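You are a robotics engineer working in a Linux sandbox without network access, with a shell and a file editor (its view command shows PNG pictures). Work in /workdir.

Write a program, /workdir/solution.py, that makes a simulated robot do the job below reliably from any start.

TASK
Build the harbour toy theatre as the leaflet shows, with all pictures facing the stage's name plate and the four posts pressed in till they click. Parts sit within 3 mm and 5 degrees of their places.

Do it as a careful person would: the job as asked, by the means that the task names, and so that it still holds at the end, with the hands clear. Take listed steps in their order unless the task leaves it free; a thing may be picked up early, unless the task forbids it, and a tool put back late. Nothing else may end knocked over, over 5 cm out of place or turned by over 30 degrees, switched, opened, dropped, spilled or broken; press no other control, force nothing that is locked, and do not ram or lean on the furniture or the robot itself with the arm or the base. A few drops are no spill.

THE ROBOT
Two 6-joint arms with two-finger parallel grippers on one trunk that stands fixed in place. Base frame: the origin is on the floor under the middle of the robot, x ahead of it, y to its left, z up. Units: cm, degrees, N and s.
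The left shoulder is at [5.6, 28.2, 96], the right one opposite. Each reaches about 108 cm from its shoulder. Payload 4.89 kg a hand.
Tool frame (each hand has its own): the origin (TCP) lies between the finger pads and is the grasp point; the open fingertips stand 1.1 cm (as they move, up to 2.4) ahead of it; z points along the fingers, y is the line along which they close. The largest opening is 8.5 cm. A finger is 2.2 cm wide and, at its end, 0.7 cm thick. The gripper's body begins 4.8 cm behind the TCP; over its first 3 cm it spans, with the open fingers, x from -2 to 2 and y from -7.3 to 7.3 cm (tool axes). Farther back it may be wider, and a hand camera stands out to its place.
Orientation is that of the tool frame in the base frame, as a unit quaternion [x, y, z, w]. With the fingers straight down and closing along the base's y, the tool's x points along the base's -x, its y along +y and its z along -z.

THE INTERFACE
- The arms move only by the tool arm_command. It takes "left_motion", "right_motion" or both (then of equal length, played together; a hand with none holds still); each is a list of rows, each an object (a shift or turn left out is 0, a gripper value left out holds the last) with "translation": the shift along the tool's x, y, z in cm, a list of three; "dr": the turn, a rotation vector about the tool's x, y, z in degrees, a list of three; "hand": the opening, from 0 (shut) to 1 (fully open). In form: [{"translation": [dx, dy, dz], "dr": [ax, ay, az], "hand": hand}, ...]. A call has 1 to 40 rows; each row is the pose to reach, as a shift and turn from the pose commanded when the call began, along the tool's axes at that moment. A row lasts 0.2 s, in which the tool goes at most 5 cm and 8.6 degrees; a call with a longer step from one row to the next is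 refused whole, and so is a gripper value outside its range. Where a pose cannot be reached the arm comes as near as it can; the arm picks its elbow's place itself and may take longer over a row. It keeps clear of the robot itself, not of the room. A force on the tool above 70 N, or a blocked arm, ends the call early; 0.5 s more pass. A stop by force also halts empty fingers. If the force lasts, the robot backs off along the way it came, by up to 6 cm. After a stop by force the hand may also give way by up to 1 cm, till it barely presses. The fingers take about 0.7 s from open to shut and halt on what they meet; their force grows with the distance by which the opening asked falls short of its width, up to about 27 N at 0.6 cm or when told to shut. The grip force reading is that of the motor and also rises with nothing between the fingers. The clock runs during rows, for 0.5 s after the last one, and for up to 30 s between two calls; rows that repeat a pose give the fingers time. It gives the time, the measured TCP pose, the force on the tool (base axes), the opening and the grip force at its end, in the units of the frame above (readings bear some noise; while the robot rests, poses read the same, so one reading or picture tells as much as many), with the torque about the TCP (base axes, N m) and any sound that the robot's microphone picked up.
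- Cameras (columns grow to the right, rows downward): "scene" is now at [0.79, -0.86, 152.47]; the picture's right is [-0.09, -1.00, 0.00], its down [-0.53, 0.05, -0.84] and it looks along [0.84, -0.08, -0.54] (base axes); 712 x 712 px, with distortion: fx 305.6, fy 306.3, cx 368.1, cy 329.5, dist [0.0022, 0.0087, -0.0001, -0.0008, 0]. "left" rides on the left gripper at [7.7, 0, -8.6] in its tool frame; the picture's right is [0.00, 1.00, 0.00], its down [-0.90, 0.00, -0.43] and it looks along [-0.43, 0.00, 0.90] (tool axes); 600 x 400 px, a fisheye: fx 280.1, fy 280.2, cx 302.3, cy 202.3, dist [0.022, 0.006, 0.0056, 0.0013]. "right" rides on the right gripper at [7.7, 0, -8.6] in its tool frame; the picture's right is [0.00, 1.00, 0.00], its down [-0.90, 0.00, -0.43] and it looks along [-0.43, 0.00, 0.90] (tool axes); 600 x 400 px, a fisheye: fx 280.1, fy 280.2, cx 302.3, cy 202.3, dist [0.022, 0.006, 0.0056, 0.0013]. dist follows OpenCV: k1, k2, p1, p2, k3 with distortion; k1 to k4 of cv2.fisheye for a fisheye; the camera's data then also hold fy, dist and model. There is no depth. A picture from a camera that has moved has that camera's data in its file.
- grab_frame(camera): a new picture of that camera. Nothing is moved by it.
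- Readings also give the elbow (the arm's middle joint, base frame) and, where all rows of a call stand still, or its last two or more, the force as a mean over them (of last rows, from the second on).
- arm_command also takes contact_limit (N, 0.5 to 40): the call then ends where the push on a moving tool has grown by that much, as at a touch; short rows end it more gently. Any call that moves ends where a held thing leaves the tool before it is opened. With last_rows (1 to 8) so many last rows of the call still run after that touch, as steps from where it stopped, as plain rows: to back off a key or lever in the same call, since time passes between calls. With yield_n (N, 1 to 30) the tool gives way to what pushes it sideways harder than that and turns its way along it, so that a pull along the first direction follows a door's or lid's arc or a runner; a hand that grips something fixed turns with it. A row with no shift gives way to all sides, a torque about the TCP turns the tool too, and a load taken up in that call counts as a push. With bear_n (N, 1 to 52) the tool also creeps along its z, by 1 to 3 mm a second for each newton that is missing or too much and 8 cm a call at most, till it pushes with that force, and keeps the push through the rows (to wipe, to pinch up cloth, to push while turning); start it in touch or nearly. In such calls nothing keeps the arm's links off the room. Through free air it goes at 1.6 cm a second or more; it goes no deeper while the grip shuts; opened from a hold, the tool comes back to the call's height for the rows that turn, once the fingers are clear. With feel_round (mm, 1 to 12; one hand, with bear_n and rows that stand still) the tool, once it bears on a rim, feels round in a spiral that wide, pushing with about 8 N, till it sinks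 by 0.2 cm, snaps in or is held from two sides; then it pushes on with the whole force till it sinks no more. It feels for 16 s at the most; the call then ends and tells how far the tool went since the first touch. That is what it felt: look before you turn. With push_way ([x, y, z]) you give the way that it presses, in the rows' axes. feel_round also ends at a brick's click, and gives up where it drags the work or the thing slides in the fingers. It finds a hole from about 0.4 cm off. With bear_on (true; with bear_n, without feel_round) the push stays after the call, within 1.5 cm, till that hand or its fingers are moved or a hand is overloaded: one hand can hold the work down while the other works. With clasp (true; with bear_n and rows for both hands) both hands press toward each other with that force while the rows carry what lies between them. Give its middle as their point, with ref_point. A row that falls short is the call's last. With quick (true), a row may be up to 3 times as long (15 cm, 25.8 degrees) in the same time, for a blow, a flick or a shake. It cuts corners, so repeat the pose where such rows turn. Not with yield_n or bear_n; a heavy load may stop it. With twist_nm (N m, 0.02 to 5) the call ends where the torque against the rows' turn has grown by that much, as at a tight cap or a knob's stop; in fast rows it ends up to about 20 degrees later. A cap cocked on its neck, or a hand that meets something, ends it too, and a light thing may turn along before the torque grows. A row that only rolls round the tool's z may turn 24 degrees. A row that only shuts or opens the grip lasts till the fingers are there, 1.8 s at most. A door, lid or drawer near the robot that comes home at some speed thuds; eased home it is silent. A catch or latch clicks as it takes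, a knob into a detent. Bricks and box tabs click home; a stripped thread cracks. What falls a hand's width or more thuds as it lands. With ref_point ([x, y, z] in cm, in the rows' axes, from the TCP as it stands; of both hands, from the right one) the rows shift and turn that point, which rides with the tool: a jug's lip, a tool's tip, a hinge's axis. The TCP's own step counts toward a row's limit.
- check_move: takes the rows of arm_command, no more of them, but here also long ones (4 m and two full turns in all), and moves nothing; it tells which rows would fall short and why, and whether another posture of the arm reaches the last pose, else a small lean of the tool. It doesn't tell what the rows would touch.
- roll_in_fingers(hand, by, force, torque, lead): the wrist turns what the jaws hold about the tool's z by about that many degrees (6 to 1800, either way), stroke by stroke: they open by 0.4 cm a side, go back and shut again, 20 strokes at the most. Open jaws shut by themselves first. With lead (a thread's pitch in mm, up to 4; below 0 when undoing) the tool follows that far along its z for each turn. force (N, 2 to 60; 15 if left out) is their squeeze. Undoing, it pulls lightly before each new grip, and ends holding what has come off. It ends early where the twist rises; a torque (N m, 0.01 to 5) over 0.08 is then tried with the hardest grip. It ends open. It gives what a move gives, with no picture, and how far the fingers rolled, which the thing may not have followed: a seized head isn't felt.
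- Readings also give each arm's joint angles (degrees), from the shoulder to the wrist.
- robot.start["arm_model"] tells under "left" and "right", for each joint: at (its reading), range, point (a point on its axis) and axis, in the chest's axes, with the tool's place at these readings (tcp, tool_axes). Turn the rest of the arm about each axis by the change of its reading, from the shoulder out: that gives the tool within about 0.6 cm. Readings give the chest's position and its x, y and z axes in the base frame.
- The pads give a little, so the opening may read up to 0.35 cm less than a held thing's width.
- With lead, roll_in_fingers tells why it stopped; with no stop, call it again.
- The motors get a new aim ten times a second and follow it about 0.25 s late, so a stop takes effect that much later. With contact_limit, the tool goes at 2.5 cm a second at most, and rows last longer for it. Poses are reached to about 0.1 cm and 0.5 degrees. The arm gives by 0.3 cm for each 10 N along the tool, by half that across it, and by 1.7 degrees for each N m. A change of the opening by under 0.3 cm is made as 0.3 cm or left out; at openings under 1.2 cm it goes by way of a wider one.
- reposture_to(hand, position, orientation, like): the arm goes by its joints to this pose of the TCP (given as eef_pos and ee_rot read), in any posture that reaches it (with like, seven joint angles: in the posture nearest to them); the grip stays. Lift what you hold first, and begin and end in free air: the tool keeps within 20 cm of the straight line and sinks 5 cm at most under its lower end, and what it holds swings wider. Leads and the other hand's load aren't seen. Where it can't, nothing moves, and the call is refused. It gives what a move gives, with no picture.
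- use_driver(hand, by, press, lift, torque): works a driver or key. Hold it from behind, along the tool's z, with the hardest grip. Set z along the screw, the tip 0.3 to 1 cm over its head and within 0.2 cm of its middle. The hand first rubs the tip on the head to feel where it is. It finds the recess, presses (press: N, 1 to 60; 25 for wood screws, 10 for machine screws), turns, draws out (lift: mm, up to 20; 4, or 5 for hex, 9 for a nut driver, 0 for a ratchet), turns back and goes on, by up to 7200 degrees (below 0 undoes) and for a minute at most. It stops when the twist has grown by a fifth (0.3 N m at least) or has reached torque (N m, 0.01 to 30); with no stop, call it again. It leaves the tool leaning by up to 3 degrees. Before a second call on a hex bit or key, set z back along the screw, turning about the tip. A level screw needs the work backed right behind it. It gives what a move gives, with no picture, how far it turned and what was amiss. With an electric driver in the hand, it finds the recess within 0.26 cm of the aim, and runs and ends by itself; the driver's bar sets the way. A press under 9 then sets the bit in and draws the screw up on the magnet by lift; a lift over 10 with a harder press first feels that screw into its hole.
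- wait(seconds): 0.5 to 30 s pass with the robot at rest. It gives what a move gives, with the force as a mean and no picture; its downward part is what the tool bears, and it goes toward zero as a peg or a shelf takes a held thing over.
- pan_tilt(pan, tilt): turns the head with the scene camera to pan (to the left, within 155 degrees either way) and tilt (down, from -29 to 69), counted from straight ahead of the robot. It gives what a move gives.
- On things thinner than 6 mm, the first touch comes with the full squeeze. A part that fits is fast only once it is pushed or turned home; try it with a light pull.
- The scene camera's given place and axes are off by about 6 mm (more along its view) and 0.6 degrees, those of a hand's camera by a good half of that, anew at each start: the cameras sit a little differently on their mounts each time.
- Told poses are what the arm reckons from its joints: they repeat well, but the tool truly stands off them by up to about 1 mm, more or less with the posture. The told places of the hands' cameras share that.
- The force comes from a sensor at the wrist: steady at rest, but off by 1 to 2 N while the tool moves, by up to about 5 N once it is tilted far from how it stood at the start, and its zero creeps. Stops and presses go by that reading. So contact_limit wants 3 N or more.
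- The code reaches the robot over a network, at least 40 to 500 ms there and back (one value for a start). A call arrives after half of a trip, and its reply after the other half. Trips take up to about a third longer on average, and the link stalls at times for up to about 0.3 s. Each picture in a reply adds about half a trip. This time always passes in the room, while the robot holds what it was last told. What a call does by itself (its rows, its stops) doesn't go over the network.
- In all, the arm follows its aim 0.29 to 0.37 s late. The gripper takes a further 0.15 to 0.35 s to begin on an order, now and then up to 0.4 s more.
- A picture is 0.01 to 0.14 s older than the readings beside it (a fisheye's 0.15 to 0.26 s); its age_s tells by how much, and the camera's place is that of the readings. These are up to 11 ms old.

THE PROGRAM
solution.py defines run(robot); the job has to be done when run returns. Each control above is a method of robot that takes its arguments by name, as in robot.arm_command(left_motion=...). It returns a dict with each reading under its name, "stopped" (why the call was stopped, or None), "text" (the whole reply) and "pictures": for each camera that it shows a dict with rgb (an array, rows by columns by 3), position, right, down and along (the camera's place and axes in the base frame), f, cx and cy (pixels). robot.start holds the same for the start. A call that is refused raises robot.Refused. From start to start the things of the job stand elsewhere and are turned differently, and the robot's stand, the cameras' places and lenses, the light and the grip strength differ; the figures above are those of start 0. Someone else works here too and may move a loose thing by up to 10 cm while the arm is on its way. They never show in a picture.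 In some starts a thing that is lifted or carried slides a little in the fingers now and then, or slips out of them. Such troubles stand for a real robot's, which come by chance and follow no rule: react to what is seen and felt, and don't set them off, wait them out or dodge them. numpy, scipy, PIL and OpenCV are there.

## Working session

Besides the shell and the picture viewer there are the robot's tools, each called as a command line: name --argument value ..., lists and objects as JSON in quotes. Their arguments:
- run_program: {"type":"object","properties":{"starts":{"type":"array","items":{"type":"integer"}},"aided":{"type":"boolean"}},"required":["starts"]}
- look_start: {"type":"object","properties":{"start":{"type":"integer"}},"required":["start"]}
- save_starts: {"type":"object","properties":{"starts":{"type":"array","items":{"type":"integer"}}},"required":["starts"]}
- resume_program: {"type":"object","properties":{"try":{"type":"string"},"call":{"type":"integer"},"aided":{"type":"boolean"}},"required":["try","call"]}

Start 0 reads:
time: 0.0
left_eef_pos: [65.24, 26.79, 106.99]
left_ee_rot: [0.0, 1.0, 0.0, 0.0]
left_wrist_force: [0.0, 0.0, 0.0]
left_torque: [0.0, 0.0, 0.0]
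left_width: 8.53
left_finger_force: 0.2
left_joint angles: [1.8, 14.9, 0.0, 83.7, 98.6, 90.0, 1.7]
left_elbow: [16.9, 41.01, 137.1]
right_eef_pos: [40.87, -61.55, 103.86]
right_ee_rot: [0.0, 1.0, 0.0, 0.0]
right_wrist_force: [0.0, 0.0, 0.0]
right_torque: [0.0, 0.0, 0.0]
right_width: 8.53
right_finger_force: 0.0
right_joint angles: [-48.9, -14.2, 0.0, 117.7, 103.4, 90.0, -48.9]
right_elbow: [-0.29, -33.68, 137.2]
chest position: [0.01, 0.01, 96.01]
chest axes: [[1.0, 0.0, 0.0], [0.0, 1.0, 0.0], [0.0, 0.0, 1.0]]
head pan, tilt: [-5.3, 32.4]
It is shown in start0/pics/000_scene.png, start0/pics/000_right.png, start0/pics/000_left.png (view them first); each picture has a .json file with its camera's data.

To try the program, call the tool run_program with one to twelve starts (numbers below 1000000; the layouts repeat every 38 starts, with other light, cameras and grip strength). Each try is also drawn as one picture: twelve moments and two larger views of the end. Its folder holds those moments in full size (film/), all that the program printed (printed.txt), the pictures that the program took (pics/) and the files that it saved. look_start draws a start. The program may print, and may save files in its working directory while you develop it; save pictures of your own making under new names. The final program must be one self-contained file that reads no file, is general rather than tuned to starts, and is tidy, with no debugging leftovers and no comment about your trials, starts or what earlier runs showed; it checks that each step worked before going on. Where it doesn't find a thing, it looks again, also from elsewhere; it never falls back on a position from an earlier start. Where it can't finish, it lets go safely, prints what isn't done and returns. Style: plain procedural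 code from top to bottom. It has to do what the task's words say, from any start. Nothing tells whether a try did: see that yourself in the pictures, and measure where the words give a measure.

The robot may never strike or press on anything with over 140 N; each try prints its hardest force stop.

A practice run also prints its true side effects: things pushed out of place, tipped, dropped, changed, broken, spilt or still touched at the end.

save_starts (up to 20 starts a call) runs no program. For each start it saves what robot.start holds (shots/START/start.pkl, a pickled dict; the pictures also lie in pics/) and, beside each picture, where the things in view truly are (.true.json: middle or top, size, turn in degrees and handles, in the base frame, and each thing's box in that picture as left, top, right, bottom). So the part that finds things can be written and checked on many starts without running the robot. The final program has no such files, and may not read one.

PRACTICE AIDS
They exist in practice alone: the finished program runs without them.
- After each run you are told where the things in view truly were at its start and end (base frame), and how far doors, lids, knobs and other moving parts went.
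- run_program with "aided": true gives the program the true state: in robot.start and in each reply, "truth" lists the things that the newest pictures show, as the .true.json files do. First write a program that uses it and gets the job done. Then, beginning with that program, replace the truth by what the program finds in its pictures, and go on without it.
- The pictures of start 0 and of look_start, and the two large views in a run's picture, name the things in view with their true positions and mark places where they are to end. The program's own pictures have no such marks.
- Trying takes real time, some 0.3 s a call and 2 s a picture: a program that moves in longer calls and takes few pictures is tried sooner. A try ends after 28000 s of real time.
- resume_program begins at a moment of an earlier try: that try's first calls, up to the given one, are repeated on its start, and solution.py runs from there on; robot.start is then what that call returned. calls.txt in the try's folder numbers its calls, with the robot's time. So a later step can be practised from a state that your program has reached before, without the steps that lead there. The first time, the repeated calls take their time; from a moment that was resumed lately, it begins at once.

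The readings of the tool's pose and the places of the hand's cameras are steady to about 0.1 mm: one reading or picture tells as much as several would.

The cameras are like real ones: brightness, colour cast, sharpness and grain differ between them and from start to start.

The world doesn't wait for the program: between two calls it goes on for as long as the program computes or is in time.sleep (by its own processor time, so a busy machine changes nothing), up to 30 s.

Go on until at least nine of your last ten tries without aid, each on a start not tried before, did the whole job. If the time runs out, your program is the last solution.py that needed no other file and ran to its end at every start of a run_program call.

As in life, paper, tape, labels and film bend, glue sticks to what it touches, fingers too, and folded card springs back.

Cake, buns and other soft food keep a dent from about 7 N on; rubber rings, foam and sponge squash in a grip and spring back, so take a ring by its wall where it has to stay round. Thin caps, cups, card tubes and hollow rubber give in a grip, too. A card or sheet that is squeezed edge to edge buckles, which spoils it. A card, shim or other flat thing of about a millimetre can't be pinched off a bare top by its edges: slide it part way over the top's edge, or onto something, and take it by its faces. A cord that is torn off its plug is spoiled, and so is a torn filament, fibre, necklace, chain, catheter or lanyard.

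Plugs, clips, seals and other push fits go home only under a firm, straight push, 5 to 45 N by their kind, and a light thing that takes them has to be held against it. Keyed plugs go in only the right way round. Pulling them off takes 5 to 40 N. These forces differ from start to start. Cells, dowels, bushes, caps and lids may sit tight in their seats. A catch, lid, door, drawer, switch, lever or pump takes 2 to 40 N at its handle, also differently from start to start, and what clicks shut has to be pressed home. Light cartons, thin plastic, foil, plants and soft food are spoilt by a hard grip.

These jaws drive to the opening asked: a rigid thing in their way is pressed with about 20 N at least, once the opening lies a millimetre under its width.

```bash
cd /workdir; ls -laR . | head -50; for f in start0/pics/*.json; do echo $f; cat $f; echo; done; nproc; free -g; python3 -V; pip list 2>/dev/null
```

```text
.:
total 16
drwxr-xr-x  4 agent agent 4096 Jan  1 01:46 .
drwxr-xr-x 22 root  root  4096 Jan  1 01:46 ..
drwxr-xr-x  2 agent agent 4096 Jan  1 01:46 pics
drwxr-xr-x  3 agent agent 4096 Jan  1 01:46 start0

./pics:
total 8
drwxr-xr-x 2 agent agent 4096 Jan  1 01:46 .
drwxr-xr-x 4 agent agent 4096 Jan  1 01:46 ..

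./start0:
total 12
drwxr-xr-x 3 agent agent 4096 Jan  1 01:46 .
drwxr-xr-x 4 agent agent 4096 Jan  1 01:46 ..
drwxr-xr-x 2 agent agent 4096 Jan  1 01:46 pics

./start0/pics:
total 1296
drwxr-xr-x 2 agent agent   4096 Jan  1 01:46 .
drwxr-xr-x 3 agent agent   4096 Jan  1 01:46 ..
-rw-r--r-- 1 agent agent    263 Jan  1  1970 000_left.json
-rw-r--r-- 1 agent agent 297810 Jan  1  1970 000_left.png
-rw-r--r-- 1 agent agent    267 Jan  1  1970 000_right.json
-rw-r--r-- 1 agent agent 267213 Jan  1  1970 000_right.png
-rw-r--r-- 1 agent agent    274 Jan  1  1970 000_scene.json
-rw-r--r-- 1 agent agent 734887 Jan  1  1970 000_scene.png
start0/pics/000_left.json
{"position": [57.56, 26.77, 115.65], "right": [-0.001, 1.0, 0.0007], "down": [0.902, 0.0007, 0.4317], "along": [0.4317, 0.0011, -0.902], "f": 280.1, "cx": 302.3, "cy": 202.3, "fy": 280.2, "dist": [0.022, 0.006, 0.0056, 0.0013], "model": "fisheye", "age_s": 0.246}
start0/pics/000_right.json
{"position": [33.18, -61.59, 112.46], "right": [-0.0013, 1.0, 0.0007], "down": [0.9021, 0.0009, 0.4314], "along": [0.4314, 0.0012, -0.9021], "f": 280.1, "cx": 302.3, "cy": 202.3, "fy": 280.2, "dist": [0.022, 0.006, 0.0056, 0.0013], "model": "fisheye", "age_s": 0.181}
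start0/pics/000_scene.json
{"position": [0.79, -0.86, 152.47], "right": [-0.092, -0.9958, 0.0], "down": [-0.5342, 0.0493, -0.8439], "along": [0.8403, -0.0776, -0.5365], "f": 305.6, "cx": 368.1, "cy": 329.5, "fy": 306.3, "dist": [0.0022, 0.0087, -0.0001, -0.0008, 0], "model": "radial", "age_s": 0.039}
2
               total        used        free      shared  buff/cache   available
Mem:               3           0           3           0           0           3
Swap:              0           0           0
Python 3.13.15
```

View /workdir/start0/pics/000_scene.png

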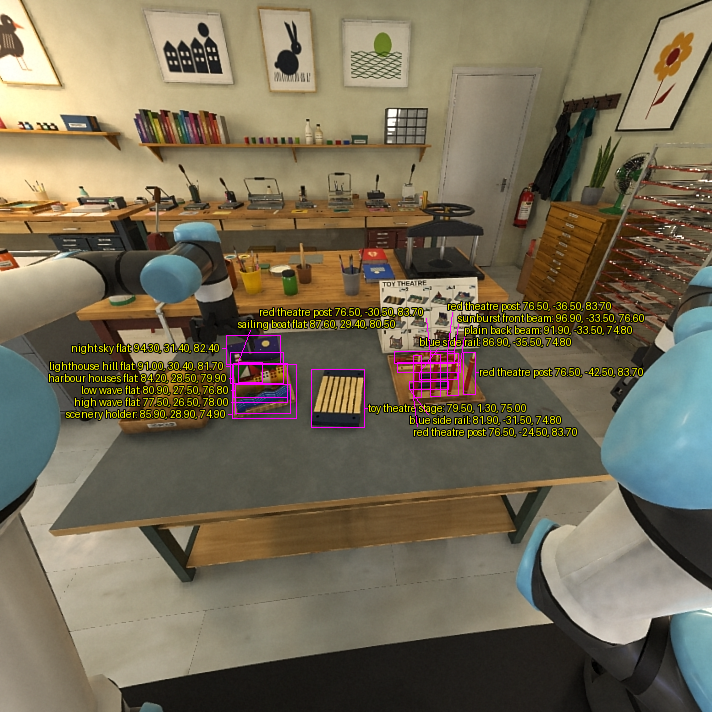

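View /workdir/start0/pics/000_left.png

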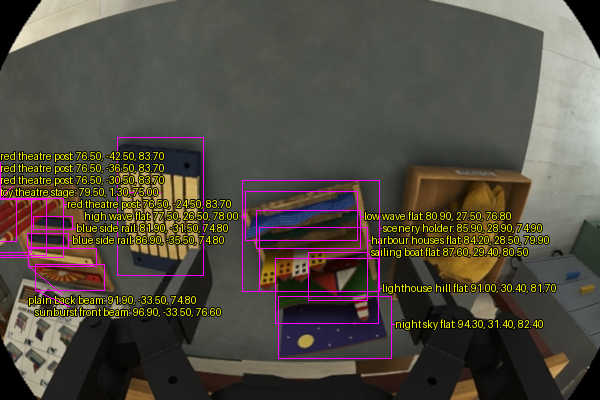

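View /workdir/start0/pics/000_right.png

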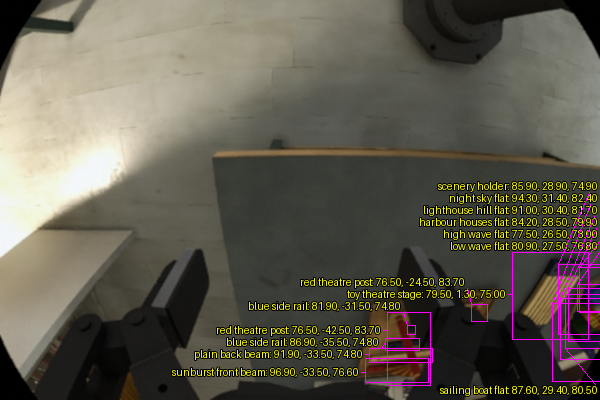

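save_starts --starts '[0,1,2,3,4,5,6,7,8,9,10,11,12,13,14,15,16,17,18,19]'

```text
shots/0: start.pkl, pics/000_scene.true.json, pics/000_right.true.json, pics/000_left.true.json
shots/1: start.pkl, pics/000_scene.true.json, pics/000_right.true.json, pics/000_left.true.json
shots/2: start.pkl, pics/000_scene.true.json, pics/000_right.true.json, pics/000_left.true.json
shots/3: start.pkl, pics/000_scene.true.json, pics/000_right.true.json, pics/000_left.true.json
shots/4: start.pkl, pics/000_scene.true.json, pics/000_right.true.json, pics/000_left.true.json
shots/5: start.pkl, pics/000_scene.true.json, pics/000_right.true.json, pics/000_left.true.json
shots/6: start.pkl, pics/000_scene.true.json, pics/000_right.true.json, pics/000_left.true.json
shots/7: start.pkl, pics/000_scene.true.json, pics/000_right.true.json, pics/000_left.true.json
shots/8: start.pkl, pics/000_scene.true.json, pics/000_right.true.json, pics/000_left.true.json
shots/9: start.pkl, pics/000_scene.true.json, pics/000_right.true.json, pics/000_left.true.json
shots/10: start.pkl, pics/000_scene.true.json, pics/000_right.true.json, pics/000_left.true.json
shots/11: start.pkl, pics/000_scene.true.json, pics/000_right.true.json, pics/000_left.true.json
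shots/12: start.pkl, pics/000_scene.true.json, pics/000_right.true.json, pics/000_left.true.json
shots/13: start.pkl, pics/000_scene.true.json, pics/000_right.true.json, pics/000_left.true.json
shots/14: start.pkl, pics/000_scene.true.json, pics/000_right.true.json, pics/000_left.true.json
shots/15: start.pkl, pics/000_scene.true.json, pics/000_right.true.json, pics/000_left.true.json
shots/16: start.pkl, pics/000_scene.true.json, pics/000_right.true.json, pics/000_left.true.json
shots/17: start.pkl, pics/000_scene.true.json, pics/000_right.true.json, pics/000_left.true.json
shots/18: start.pkl, pics/000_scene.true.json, pics/000_right.true.json, pics/000_left.true.json
shots/19: start.pkl, pics/000_scene.true.json, pics/000_right.true.json, pics/000_left.true.json
```

```bash
cd /workdir; ls -la shots/0 shots/0/pics; cat shots/0/pics/000_scene.true.json; python3 -c "
import pickle
d=pickle.load(open('shots/0/start.pkl','rb'))
for k,v in d.items():
    if k=='pictures':
        for c,p in v.items(): print(c,{a:(b if a!='rgb' else b.shape) for a,b in p.items()})
    else: print(k,v)
"; python3 -c "
import cv2,numpy,scipy,PIL;print(cv2.__version__,numpy.__version__,scipy.__version__,PIL.__version__)
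import matplotlib"
```

```text
shots/0:
total 2912
drwxr-xr-x  3 agent agent    4096 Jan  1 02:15 .
drwxr-xr-x 22 agent agent    4096 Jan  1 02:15 ..
drwxr-xr-x  2 agent agent    4096 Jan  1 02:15 pics
-rw-r--r--  1 agent agent 2965820 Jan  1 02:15 start.pkl

shots/0/pics:
total 1300
drwxr-xr-x 2 agent agent   4096 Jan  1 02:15 .
drwxr-xr-x 3 agent agent   4096 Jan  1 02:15 ..
-rw-r--r-- 1 agent agent    263 Jan  1  1970 000_left.json
-rw-r--r-- 1 agent agent 288044 Jan  1  1970 000_left.png
-rw-r--r-- 1 agent agent   2714 Jan  1  1970 000_left.true.json
-rw-r--r-- 1 agent agent    267 Jan  1  1970 000_right.json
-rw-r--r-- 1 agent agent 252883 Jan  1  1970 000_right.png
-rw-r--r-- 1 agent agent   2668 Jan  1  1970 000_right.true.json
-rw-r--r-- 1 agent agent    274 Jan  1  1970 000_scene.json
-rw-r--r-- 1 agent agent 750431 Jan  1  1970 000_scene.png
-rw-r--r-- 1 agent agent   2726 Jan  1  1970 000_scene.true.json
{"time_s": 0.0, "things": [{"name": "toy theatre stage", "centre": [79.5, 1.3, 75.0], "size": [25.0, 15.0, 2.0], "yaw": 172.0, "tilt": 0, "foot_top_z": [74.0, 76.0], "box": [311, 369, 364, 427]}, {"name": "low wave flat", "centre": [80.9, 27.5, 76.8], "size": [17.0, 0.4, 4.4], "yaw": -74.0, "tilt": 0, "foot_top_z": [74.6, 79.0], "box": [235, 384, 287, 402]}, {"name": "sailing boat flat", "centre": [87.6, 29.4, 80.5], "size": [17.0, 0.4, 11.8], "yaw": -74.0, "tilt": 0, "foot_top_z": [74.6, 86.4], "box": [238, 362, 262, 382]}, {"name": "high wave flat", "centre": [77.5, 26.5, 78.0], "size": [17.0, 0.4, 6.8], "yaw": -74.0, "tilt": 0, "foot_top_z": [74.6, 81.4], "box": [235, 384, 290, 413]}, {"name": "harbour houses flat", "centre": [84.2, 28.5, 79.9], "size": [17.0, 0.4, 10.7], "yaw": -74.0, "tilt": 0, "foot_top_z": [74.6, 85.3], "box": [233, 363, 287, 397]}, {"name":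 "lighthouse hill flat", "centre": [91.0, 30.4, 81.7], "size": [17.0, 0.4, 14.3], "yaw": -74.0, "tilt": 0, "foot_top_z": [74.6, 88.9], "box": [230, 352, 283, 383]}, {"name": "night sky flat", "centre": [94.3, 31.4, 82.4], "size": [17.0, 0.4, 15.6], "yaw": -74.0, "tilt": 0, "foot_top_z": [74.6, 90.2], "box": [226, 335, 280, 364]}, {"name": "blue side rail", "centre": [81.9, -31.5, 74.8], "size": [15.0, 2.0, 0.9], "yaw": -91.0, "tilt": 0, "foot_top_z": [74.4, 75.3], "box": [409, 381, 448, 389]}, {"name": "blue side rail", "centre": [86.9, -35.5, 74.8], "size": [15.0, 2.0, 0.9], "yaw": -89.0, "tilt": 0, "foot_top_z": [74.4, 75.3], "box": [419, 372, 457, 379]}, {"name": "plain back beam", "centre": [91.9, -33.5, 74.8], "size": [25.0, 2.0, 0.9], "yaw": -90.0, "tilt": 0, "foot_top_z": [74.4, 75.3], "box": [397, 362, 460, 372]}, {"name": "sunburst front beam", "centre": [96.9, -33.5, 76.6], "size": [25.0, 2.0, 4.5], "yaw": -90.0, "tilt": 0, "foot_top_z": [74.4, 78.9], "box": [394, 351, 454, 363]}, {"name": "red theatre post", "centre": [76.5, -24.5, 83.7], "size": [1.6, 1.6, 18.5], "yaw": -90.0, "tilt": 0, "foot_top_z": [74.4, 92.9], "box": [413, 355, 421, 397]}, {"name": "red theatre post", "centre": [76.5, -30.5, 83.7], "size": [1.6, 1.6, 18.5], "yaw": -90.0, "tilt": 0, "foot_top_z": [74.4, 92.9], "box": [430, 354, 440, 396]}, {"name": "red theatre post", "centre": [76.5, -36.5, 83.7], "size": [1.6, 1.6, 18.5], "yaw": -90.0, "tilt": 0, "foot_top_z": [74.4, 92.9], "box": [447, 353, 458, 395]}, {"name": "red theatre post", "centre": [76.5, -42.5, 83.7], "size": [1.6, 1.6, 18.5], "yaw": -90.0, "tilt": 0, "foot_top_z": [74.4, 92.9], "box": [463, 352, 475, 394]}, {"name": "scenery holder", "centre": [85.9, 28.9, 74.9], "size": [20.0, 20.8, 1.9], "yaw": -74.0, "tilt": 0, "foot_top_z":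 [74.0, 75.9], "box": [232, 364, 296, 418]}]}stopped None
text time: 0.0
left_eef_pos: [65.24, 26.79, 106.99]
left_ee_rot: [0.0, 1.0, 0.0, 0.0]
left_wrist_force: [0.0, 0.0, 0.0]
left_torque: [0.0, 0.0, 0.0]
left_width: 8.53
left_finger_force: 0.2
left_joint angles: [1.8, 14.9, 0.0, 83.7, 98.6, 90.0, 1.7]
left_elbow: [16.9, 41.01, 137.1]
right_eef_pos: [40.87, -61.55, 103.86]
right_ee_rot: [0.0, 1.0, 0.0, 0.0]
right_wrist_force: [0.0, 0.0, 0.0]
right_torque: [0.0, 0.0, 0.0]
right_width: 8.53
right_finger_force: 0.0
right_joint angles: [-48.9, -14.2, 0.0, 117.7, 103.4, 90.0, -48.9]
right_elbow: [-0.29, -33.68, 137.2]
chest position: [0.01, 0.01, 96.01]
chest axes: [[1.0, 0.0, 0.0], [0.0, 1.0, 0.0], [0.0, 0.0, 1.0]]
head pan, tilt: [-5.3, 32.4]
time 0.0
left_eef_pos [65.24, 26.79, 106.99]
left_ee_rot [0.0, 1.0, 0.0, 0.0]
left_wrist_force [0.0, 0.0, 0.0]
left_torque [0.0, 0.0, 0.0]
left_width 8.53
left_finger_force 0.2
left_joint angles [1.8, 14.9, 0.0, 83.7, 98.6, 90.0, 1.7]
left_elbow [16.9, 41.01, 137.1]
right_eef_pos [40.87, -61.55, 103.86]
right_ee_rot [0.0, 1.0, 0.0, 0.0]
right_wrist_force [0.0, 0.0, 0.0]
right_torque [0.0, 0.0, 0.0]
right_width 8.53
right_finger_force 0.0
right_joint angles [-48.9, -14.2, 0.0, 117.7, 103.4, 90.0, -48.9]
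right_elbow [-0.29, -33.68, 137.2]
chest position [0.01, 0.01, 96.01]
chest axes [[1.0, 0.0, 0.0], [0.0, 1.0, 0.0], [0.0, 0.0, 1.0]]
head pan, tilt [-5.3, 32.4]
scene {'position': array([  0.79,  -0.86, 152.47]), 'right': array([-0.092 , -0.9958,  0.    ]), 'down': array([-0.5342,  0.0493, -0.8439]), 'along': array([ 0.8403, -0.0776, -0.5365]), 'f': 305.6, 'cx': 368.1, 'cy': 329.5, 'fy': 306.3, 'dist': array([ 0.0022,  0.0087, -0.0001, -0.0008,  0.    ]), 'model': 'radial', 'age_s': 0.039, 'rgb': (712, 712, 3)}
right {'position': array([ 33.18, -61.59, 112.46]), 'right': array([-1.3e-03,  1.0e+00,  7.0e-04]), 'down': array([9.021e-01, 9.000e-04, 4.314e-01]), 'along': array([ 0.4314,  0.0012, -0.9021]), 'f': 280.1, 'cx': 302.3, 'cy': 202.3, 'fy': 280.2, 'dist': array([0.022 , 0.006 , 0.0056, 0.0013]), 'model': 'fisheye', 'age_s': 0.181, 'rgb': (400, 600, 3)}
left {'position': array([ 57.56,  26.77, 115.65]), 'right': array([-1.e-03,  1.e+00,  7.e-04]), 'down': array([9.020e-01, 7.000e-04, 4.317e-01]), 'along': array([ 0.4317,  0.0011, -0.902 ]), 'f': 280.1, 'cx': 302.3, 'cy': 202.3, 'fy': 280.2, 'dist': array([0.022 , 0.006 , 0.0056, 0.0013]), 'model': 'fisheye', 'age_s': 0.246, 'rgb': (400, 600, 3)}
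arm_model {'left': {'at': [1.75, 14.9, 0.0, 83.69, 98.59, 89.99, 1.75], 'range': [[-170.0, 170.0], [-95.0, 112.0], [0.0, 0.0], [2.0, 164.0], [-66.0, 273.0], [-170.0, 170.0], [-175.0, 175.0]], 'point': [[6.0, 42.0, 0.0], [5.58, 28.21, 0.0], [5.58, 28.21, 0.0], [16.9, 40.97, 41.07], [55.65, 39.78, 35.21], [55.26, 27.09, 35.21], [65.25, 26.78, 25.21]], 'axis': [[0.0, 0.0, -1.0], [0.0306, 0.9995, 0.0], [0.0, 0.0, 0.0], [0.0306, 0.9995, 0.0], [-0.0306, -0.9995, 0.0], [0.9995, -0.0306, -0.0001], [0.0001, 0.0001, 1.0]], 'slides': [False, False, False, False, False, False, False], 'tcp': [65.25, 26.78, 11.01], 'tool_axes': [[-1.0, 0.0001, 0.0001], [0.0001, 1.0, -0.0001], [-0.0001, -0.0001, -1.0]]}, 'right': {'at': [-48.85, -14.23, 0.0, 117.69, 103.44, 90.0, -48.86], 'range': [[-170.0, 170.0], [-95.0, 112.0], [0.0, 0.0], [2.0, 164.0], [-66.0, 273.0], [-170.0, 170.0], [-175.0, 175.0]], 'point': [[6.0, -42.0, 0.0], [16.39, -32.92, 0.0], [16.39, -32.92, 0.0], [-0.35, -33.67, 41.2], [24.74, -62.38, 32.07], [34.3, -54.02, 32.07], [40.88, -61.55, 22.07]], 'axis': [[0.0, 0.0, 1.0], [0.753, 0.658, 0.0], [0.0, 0.0, 0.0], [0.753, 0.658, 0.0], [-0.753, -0.658, 0.0], [-0.658, 0.753, 0.0004], [-0.0003, 0.0002, -1.0]], 'slides': [False, False, False, False, False, False, False], 'tcp': [40.87, -61.55, 7.86], 'tool_axes': [[-1.0, 0.0, 0.0003], [0.0, 1.0, 0.0002], [-0.0003, 0.0002, -1.0]]}}
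4.12.0 2.3.5 1.16.1 12.3.0Traceback (most recent call last):
  File "<string>", line 3, in <module>
    import matplotlib
ModuleNotFoundError: No module named 'matplotlib'
```

save_starts --starts '[20,21,22,23,24,25,26,27,28,29,30,31,32,33,34,35,36,37]'

```text
shots/20: start.pkl, pics/000_scene.true.json, pics/000_right.true.json, pics/000_left.true.json
shots/21: start.pkl, pics/000_scene.true.json, pics/000_right.true.json, pics/000_left.true.json
shots/22: start.pkl, pics/000_scene.true.json, pics/000_right.true.json, pics/000_left.true.json
shots/23: start.pkl, pics/000_scene.true.json, pics/000_right.true.json, pics/000_left.true.json
shots/24: start.pkl, pics/000_scene.true.json, pics/000_right.true.json, pics/000_left.true.json
shots/25: start.pkl, pics/000_scene.true.json, pics/000_right.true.json, pics/000_left.true.json
shots/26: start.pkl, pics/000_scene.true.json, pics/000_right.true.json, pics/000_left.true.json
shots/27: start.pkl, pics/000_scene.true.json, pics/000_right.true.json, pics/000_left.true.json
shots/28: start.pkl, pics/000_scene.true.json, pics/000_right.true.json, pics/000_left.true.json
shots/29: start.pkl, pics/000_scene.true.json, pics/000_right.true.json, pics/000_left.true.json
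shots/30: start.pkl, pics/000_scene.true.json, pics/000_right.true.json, pics/000_left.true.json
shots/31: start.pkl, pics/000_scene.true.json, pics/000_right.true.json, pics/000_left.true.json
shots/32: start.pkl, pics/000_scene.true.json, pics/000_right.true.json, pics/000_left.true.json
shots/33: start.pkl, pics/000_scene.true.json, pics/000_right.true.json, pics/000_left.true.json
shots/34: start.pkl, pics/000_scene.true.json, pics/000_right.true.json, pics/000_left.true.json
shots/35: start.pkl, pics/000_scene.true.json, pics/000_right.true.json, pics/000_left.true.json
shots/36: start.pkl, pics/000_scene.true.json, pics/000_right.true.json, pics/000_left.true.json
shots/37: start.pkl, pics/000_scene.true.json, pics/000_right.true.json, pics/000_left.true.json
```

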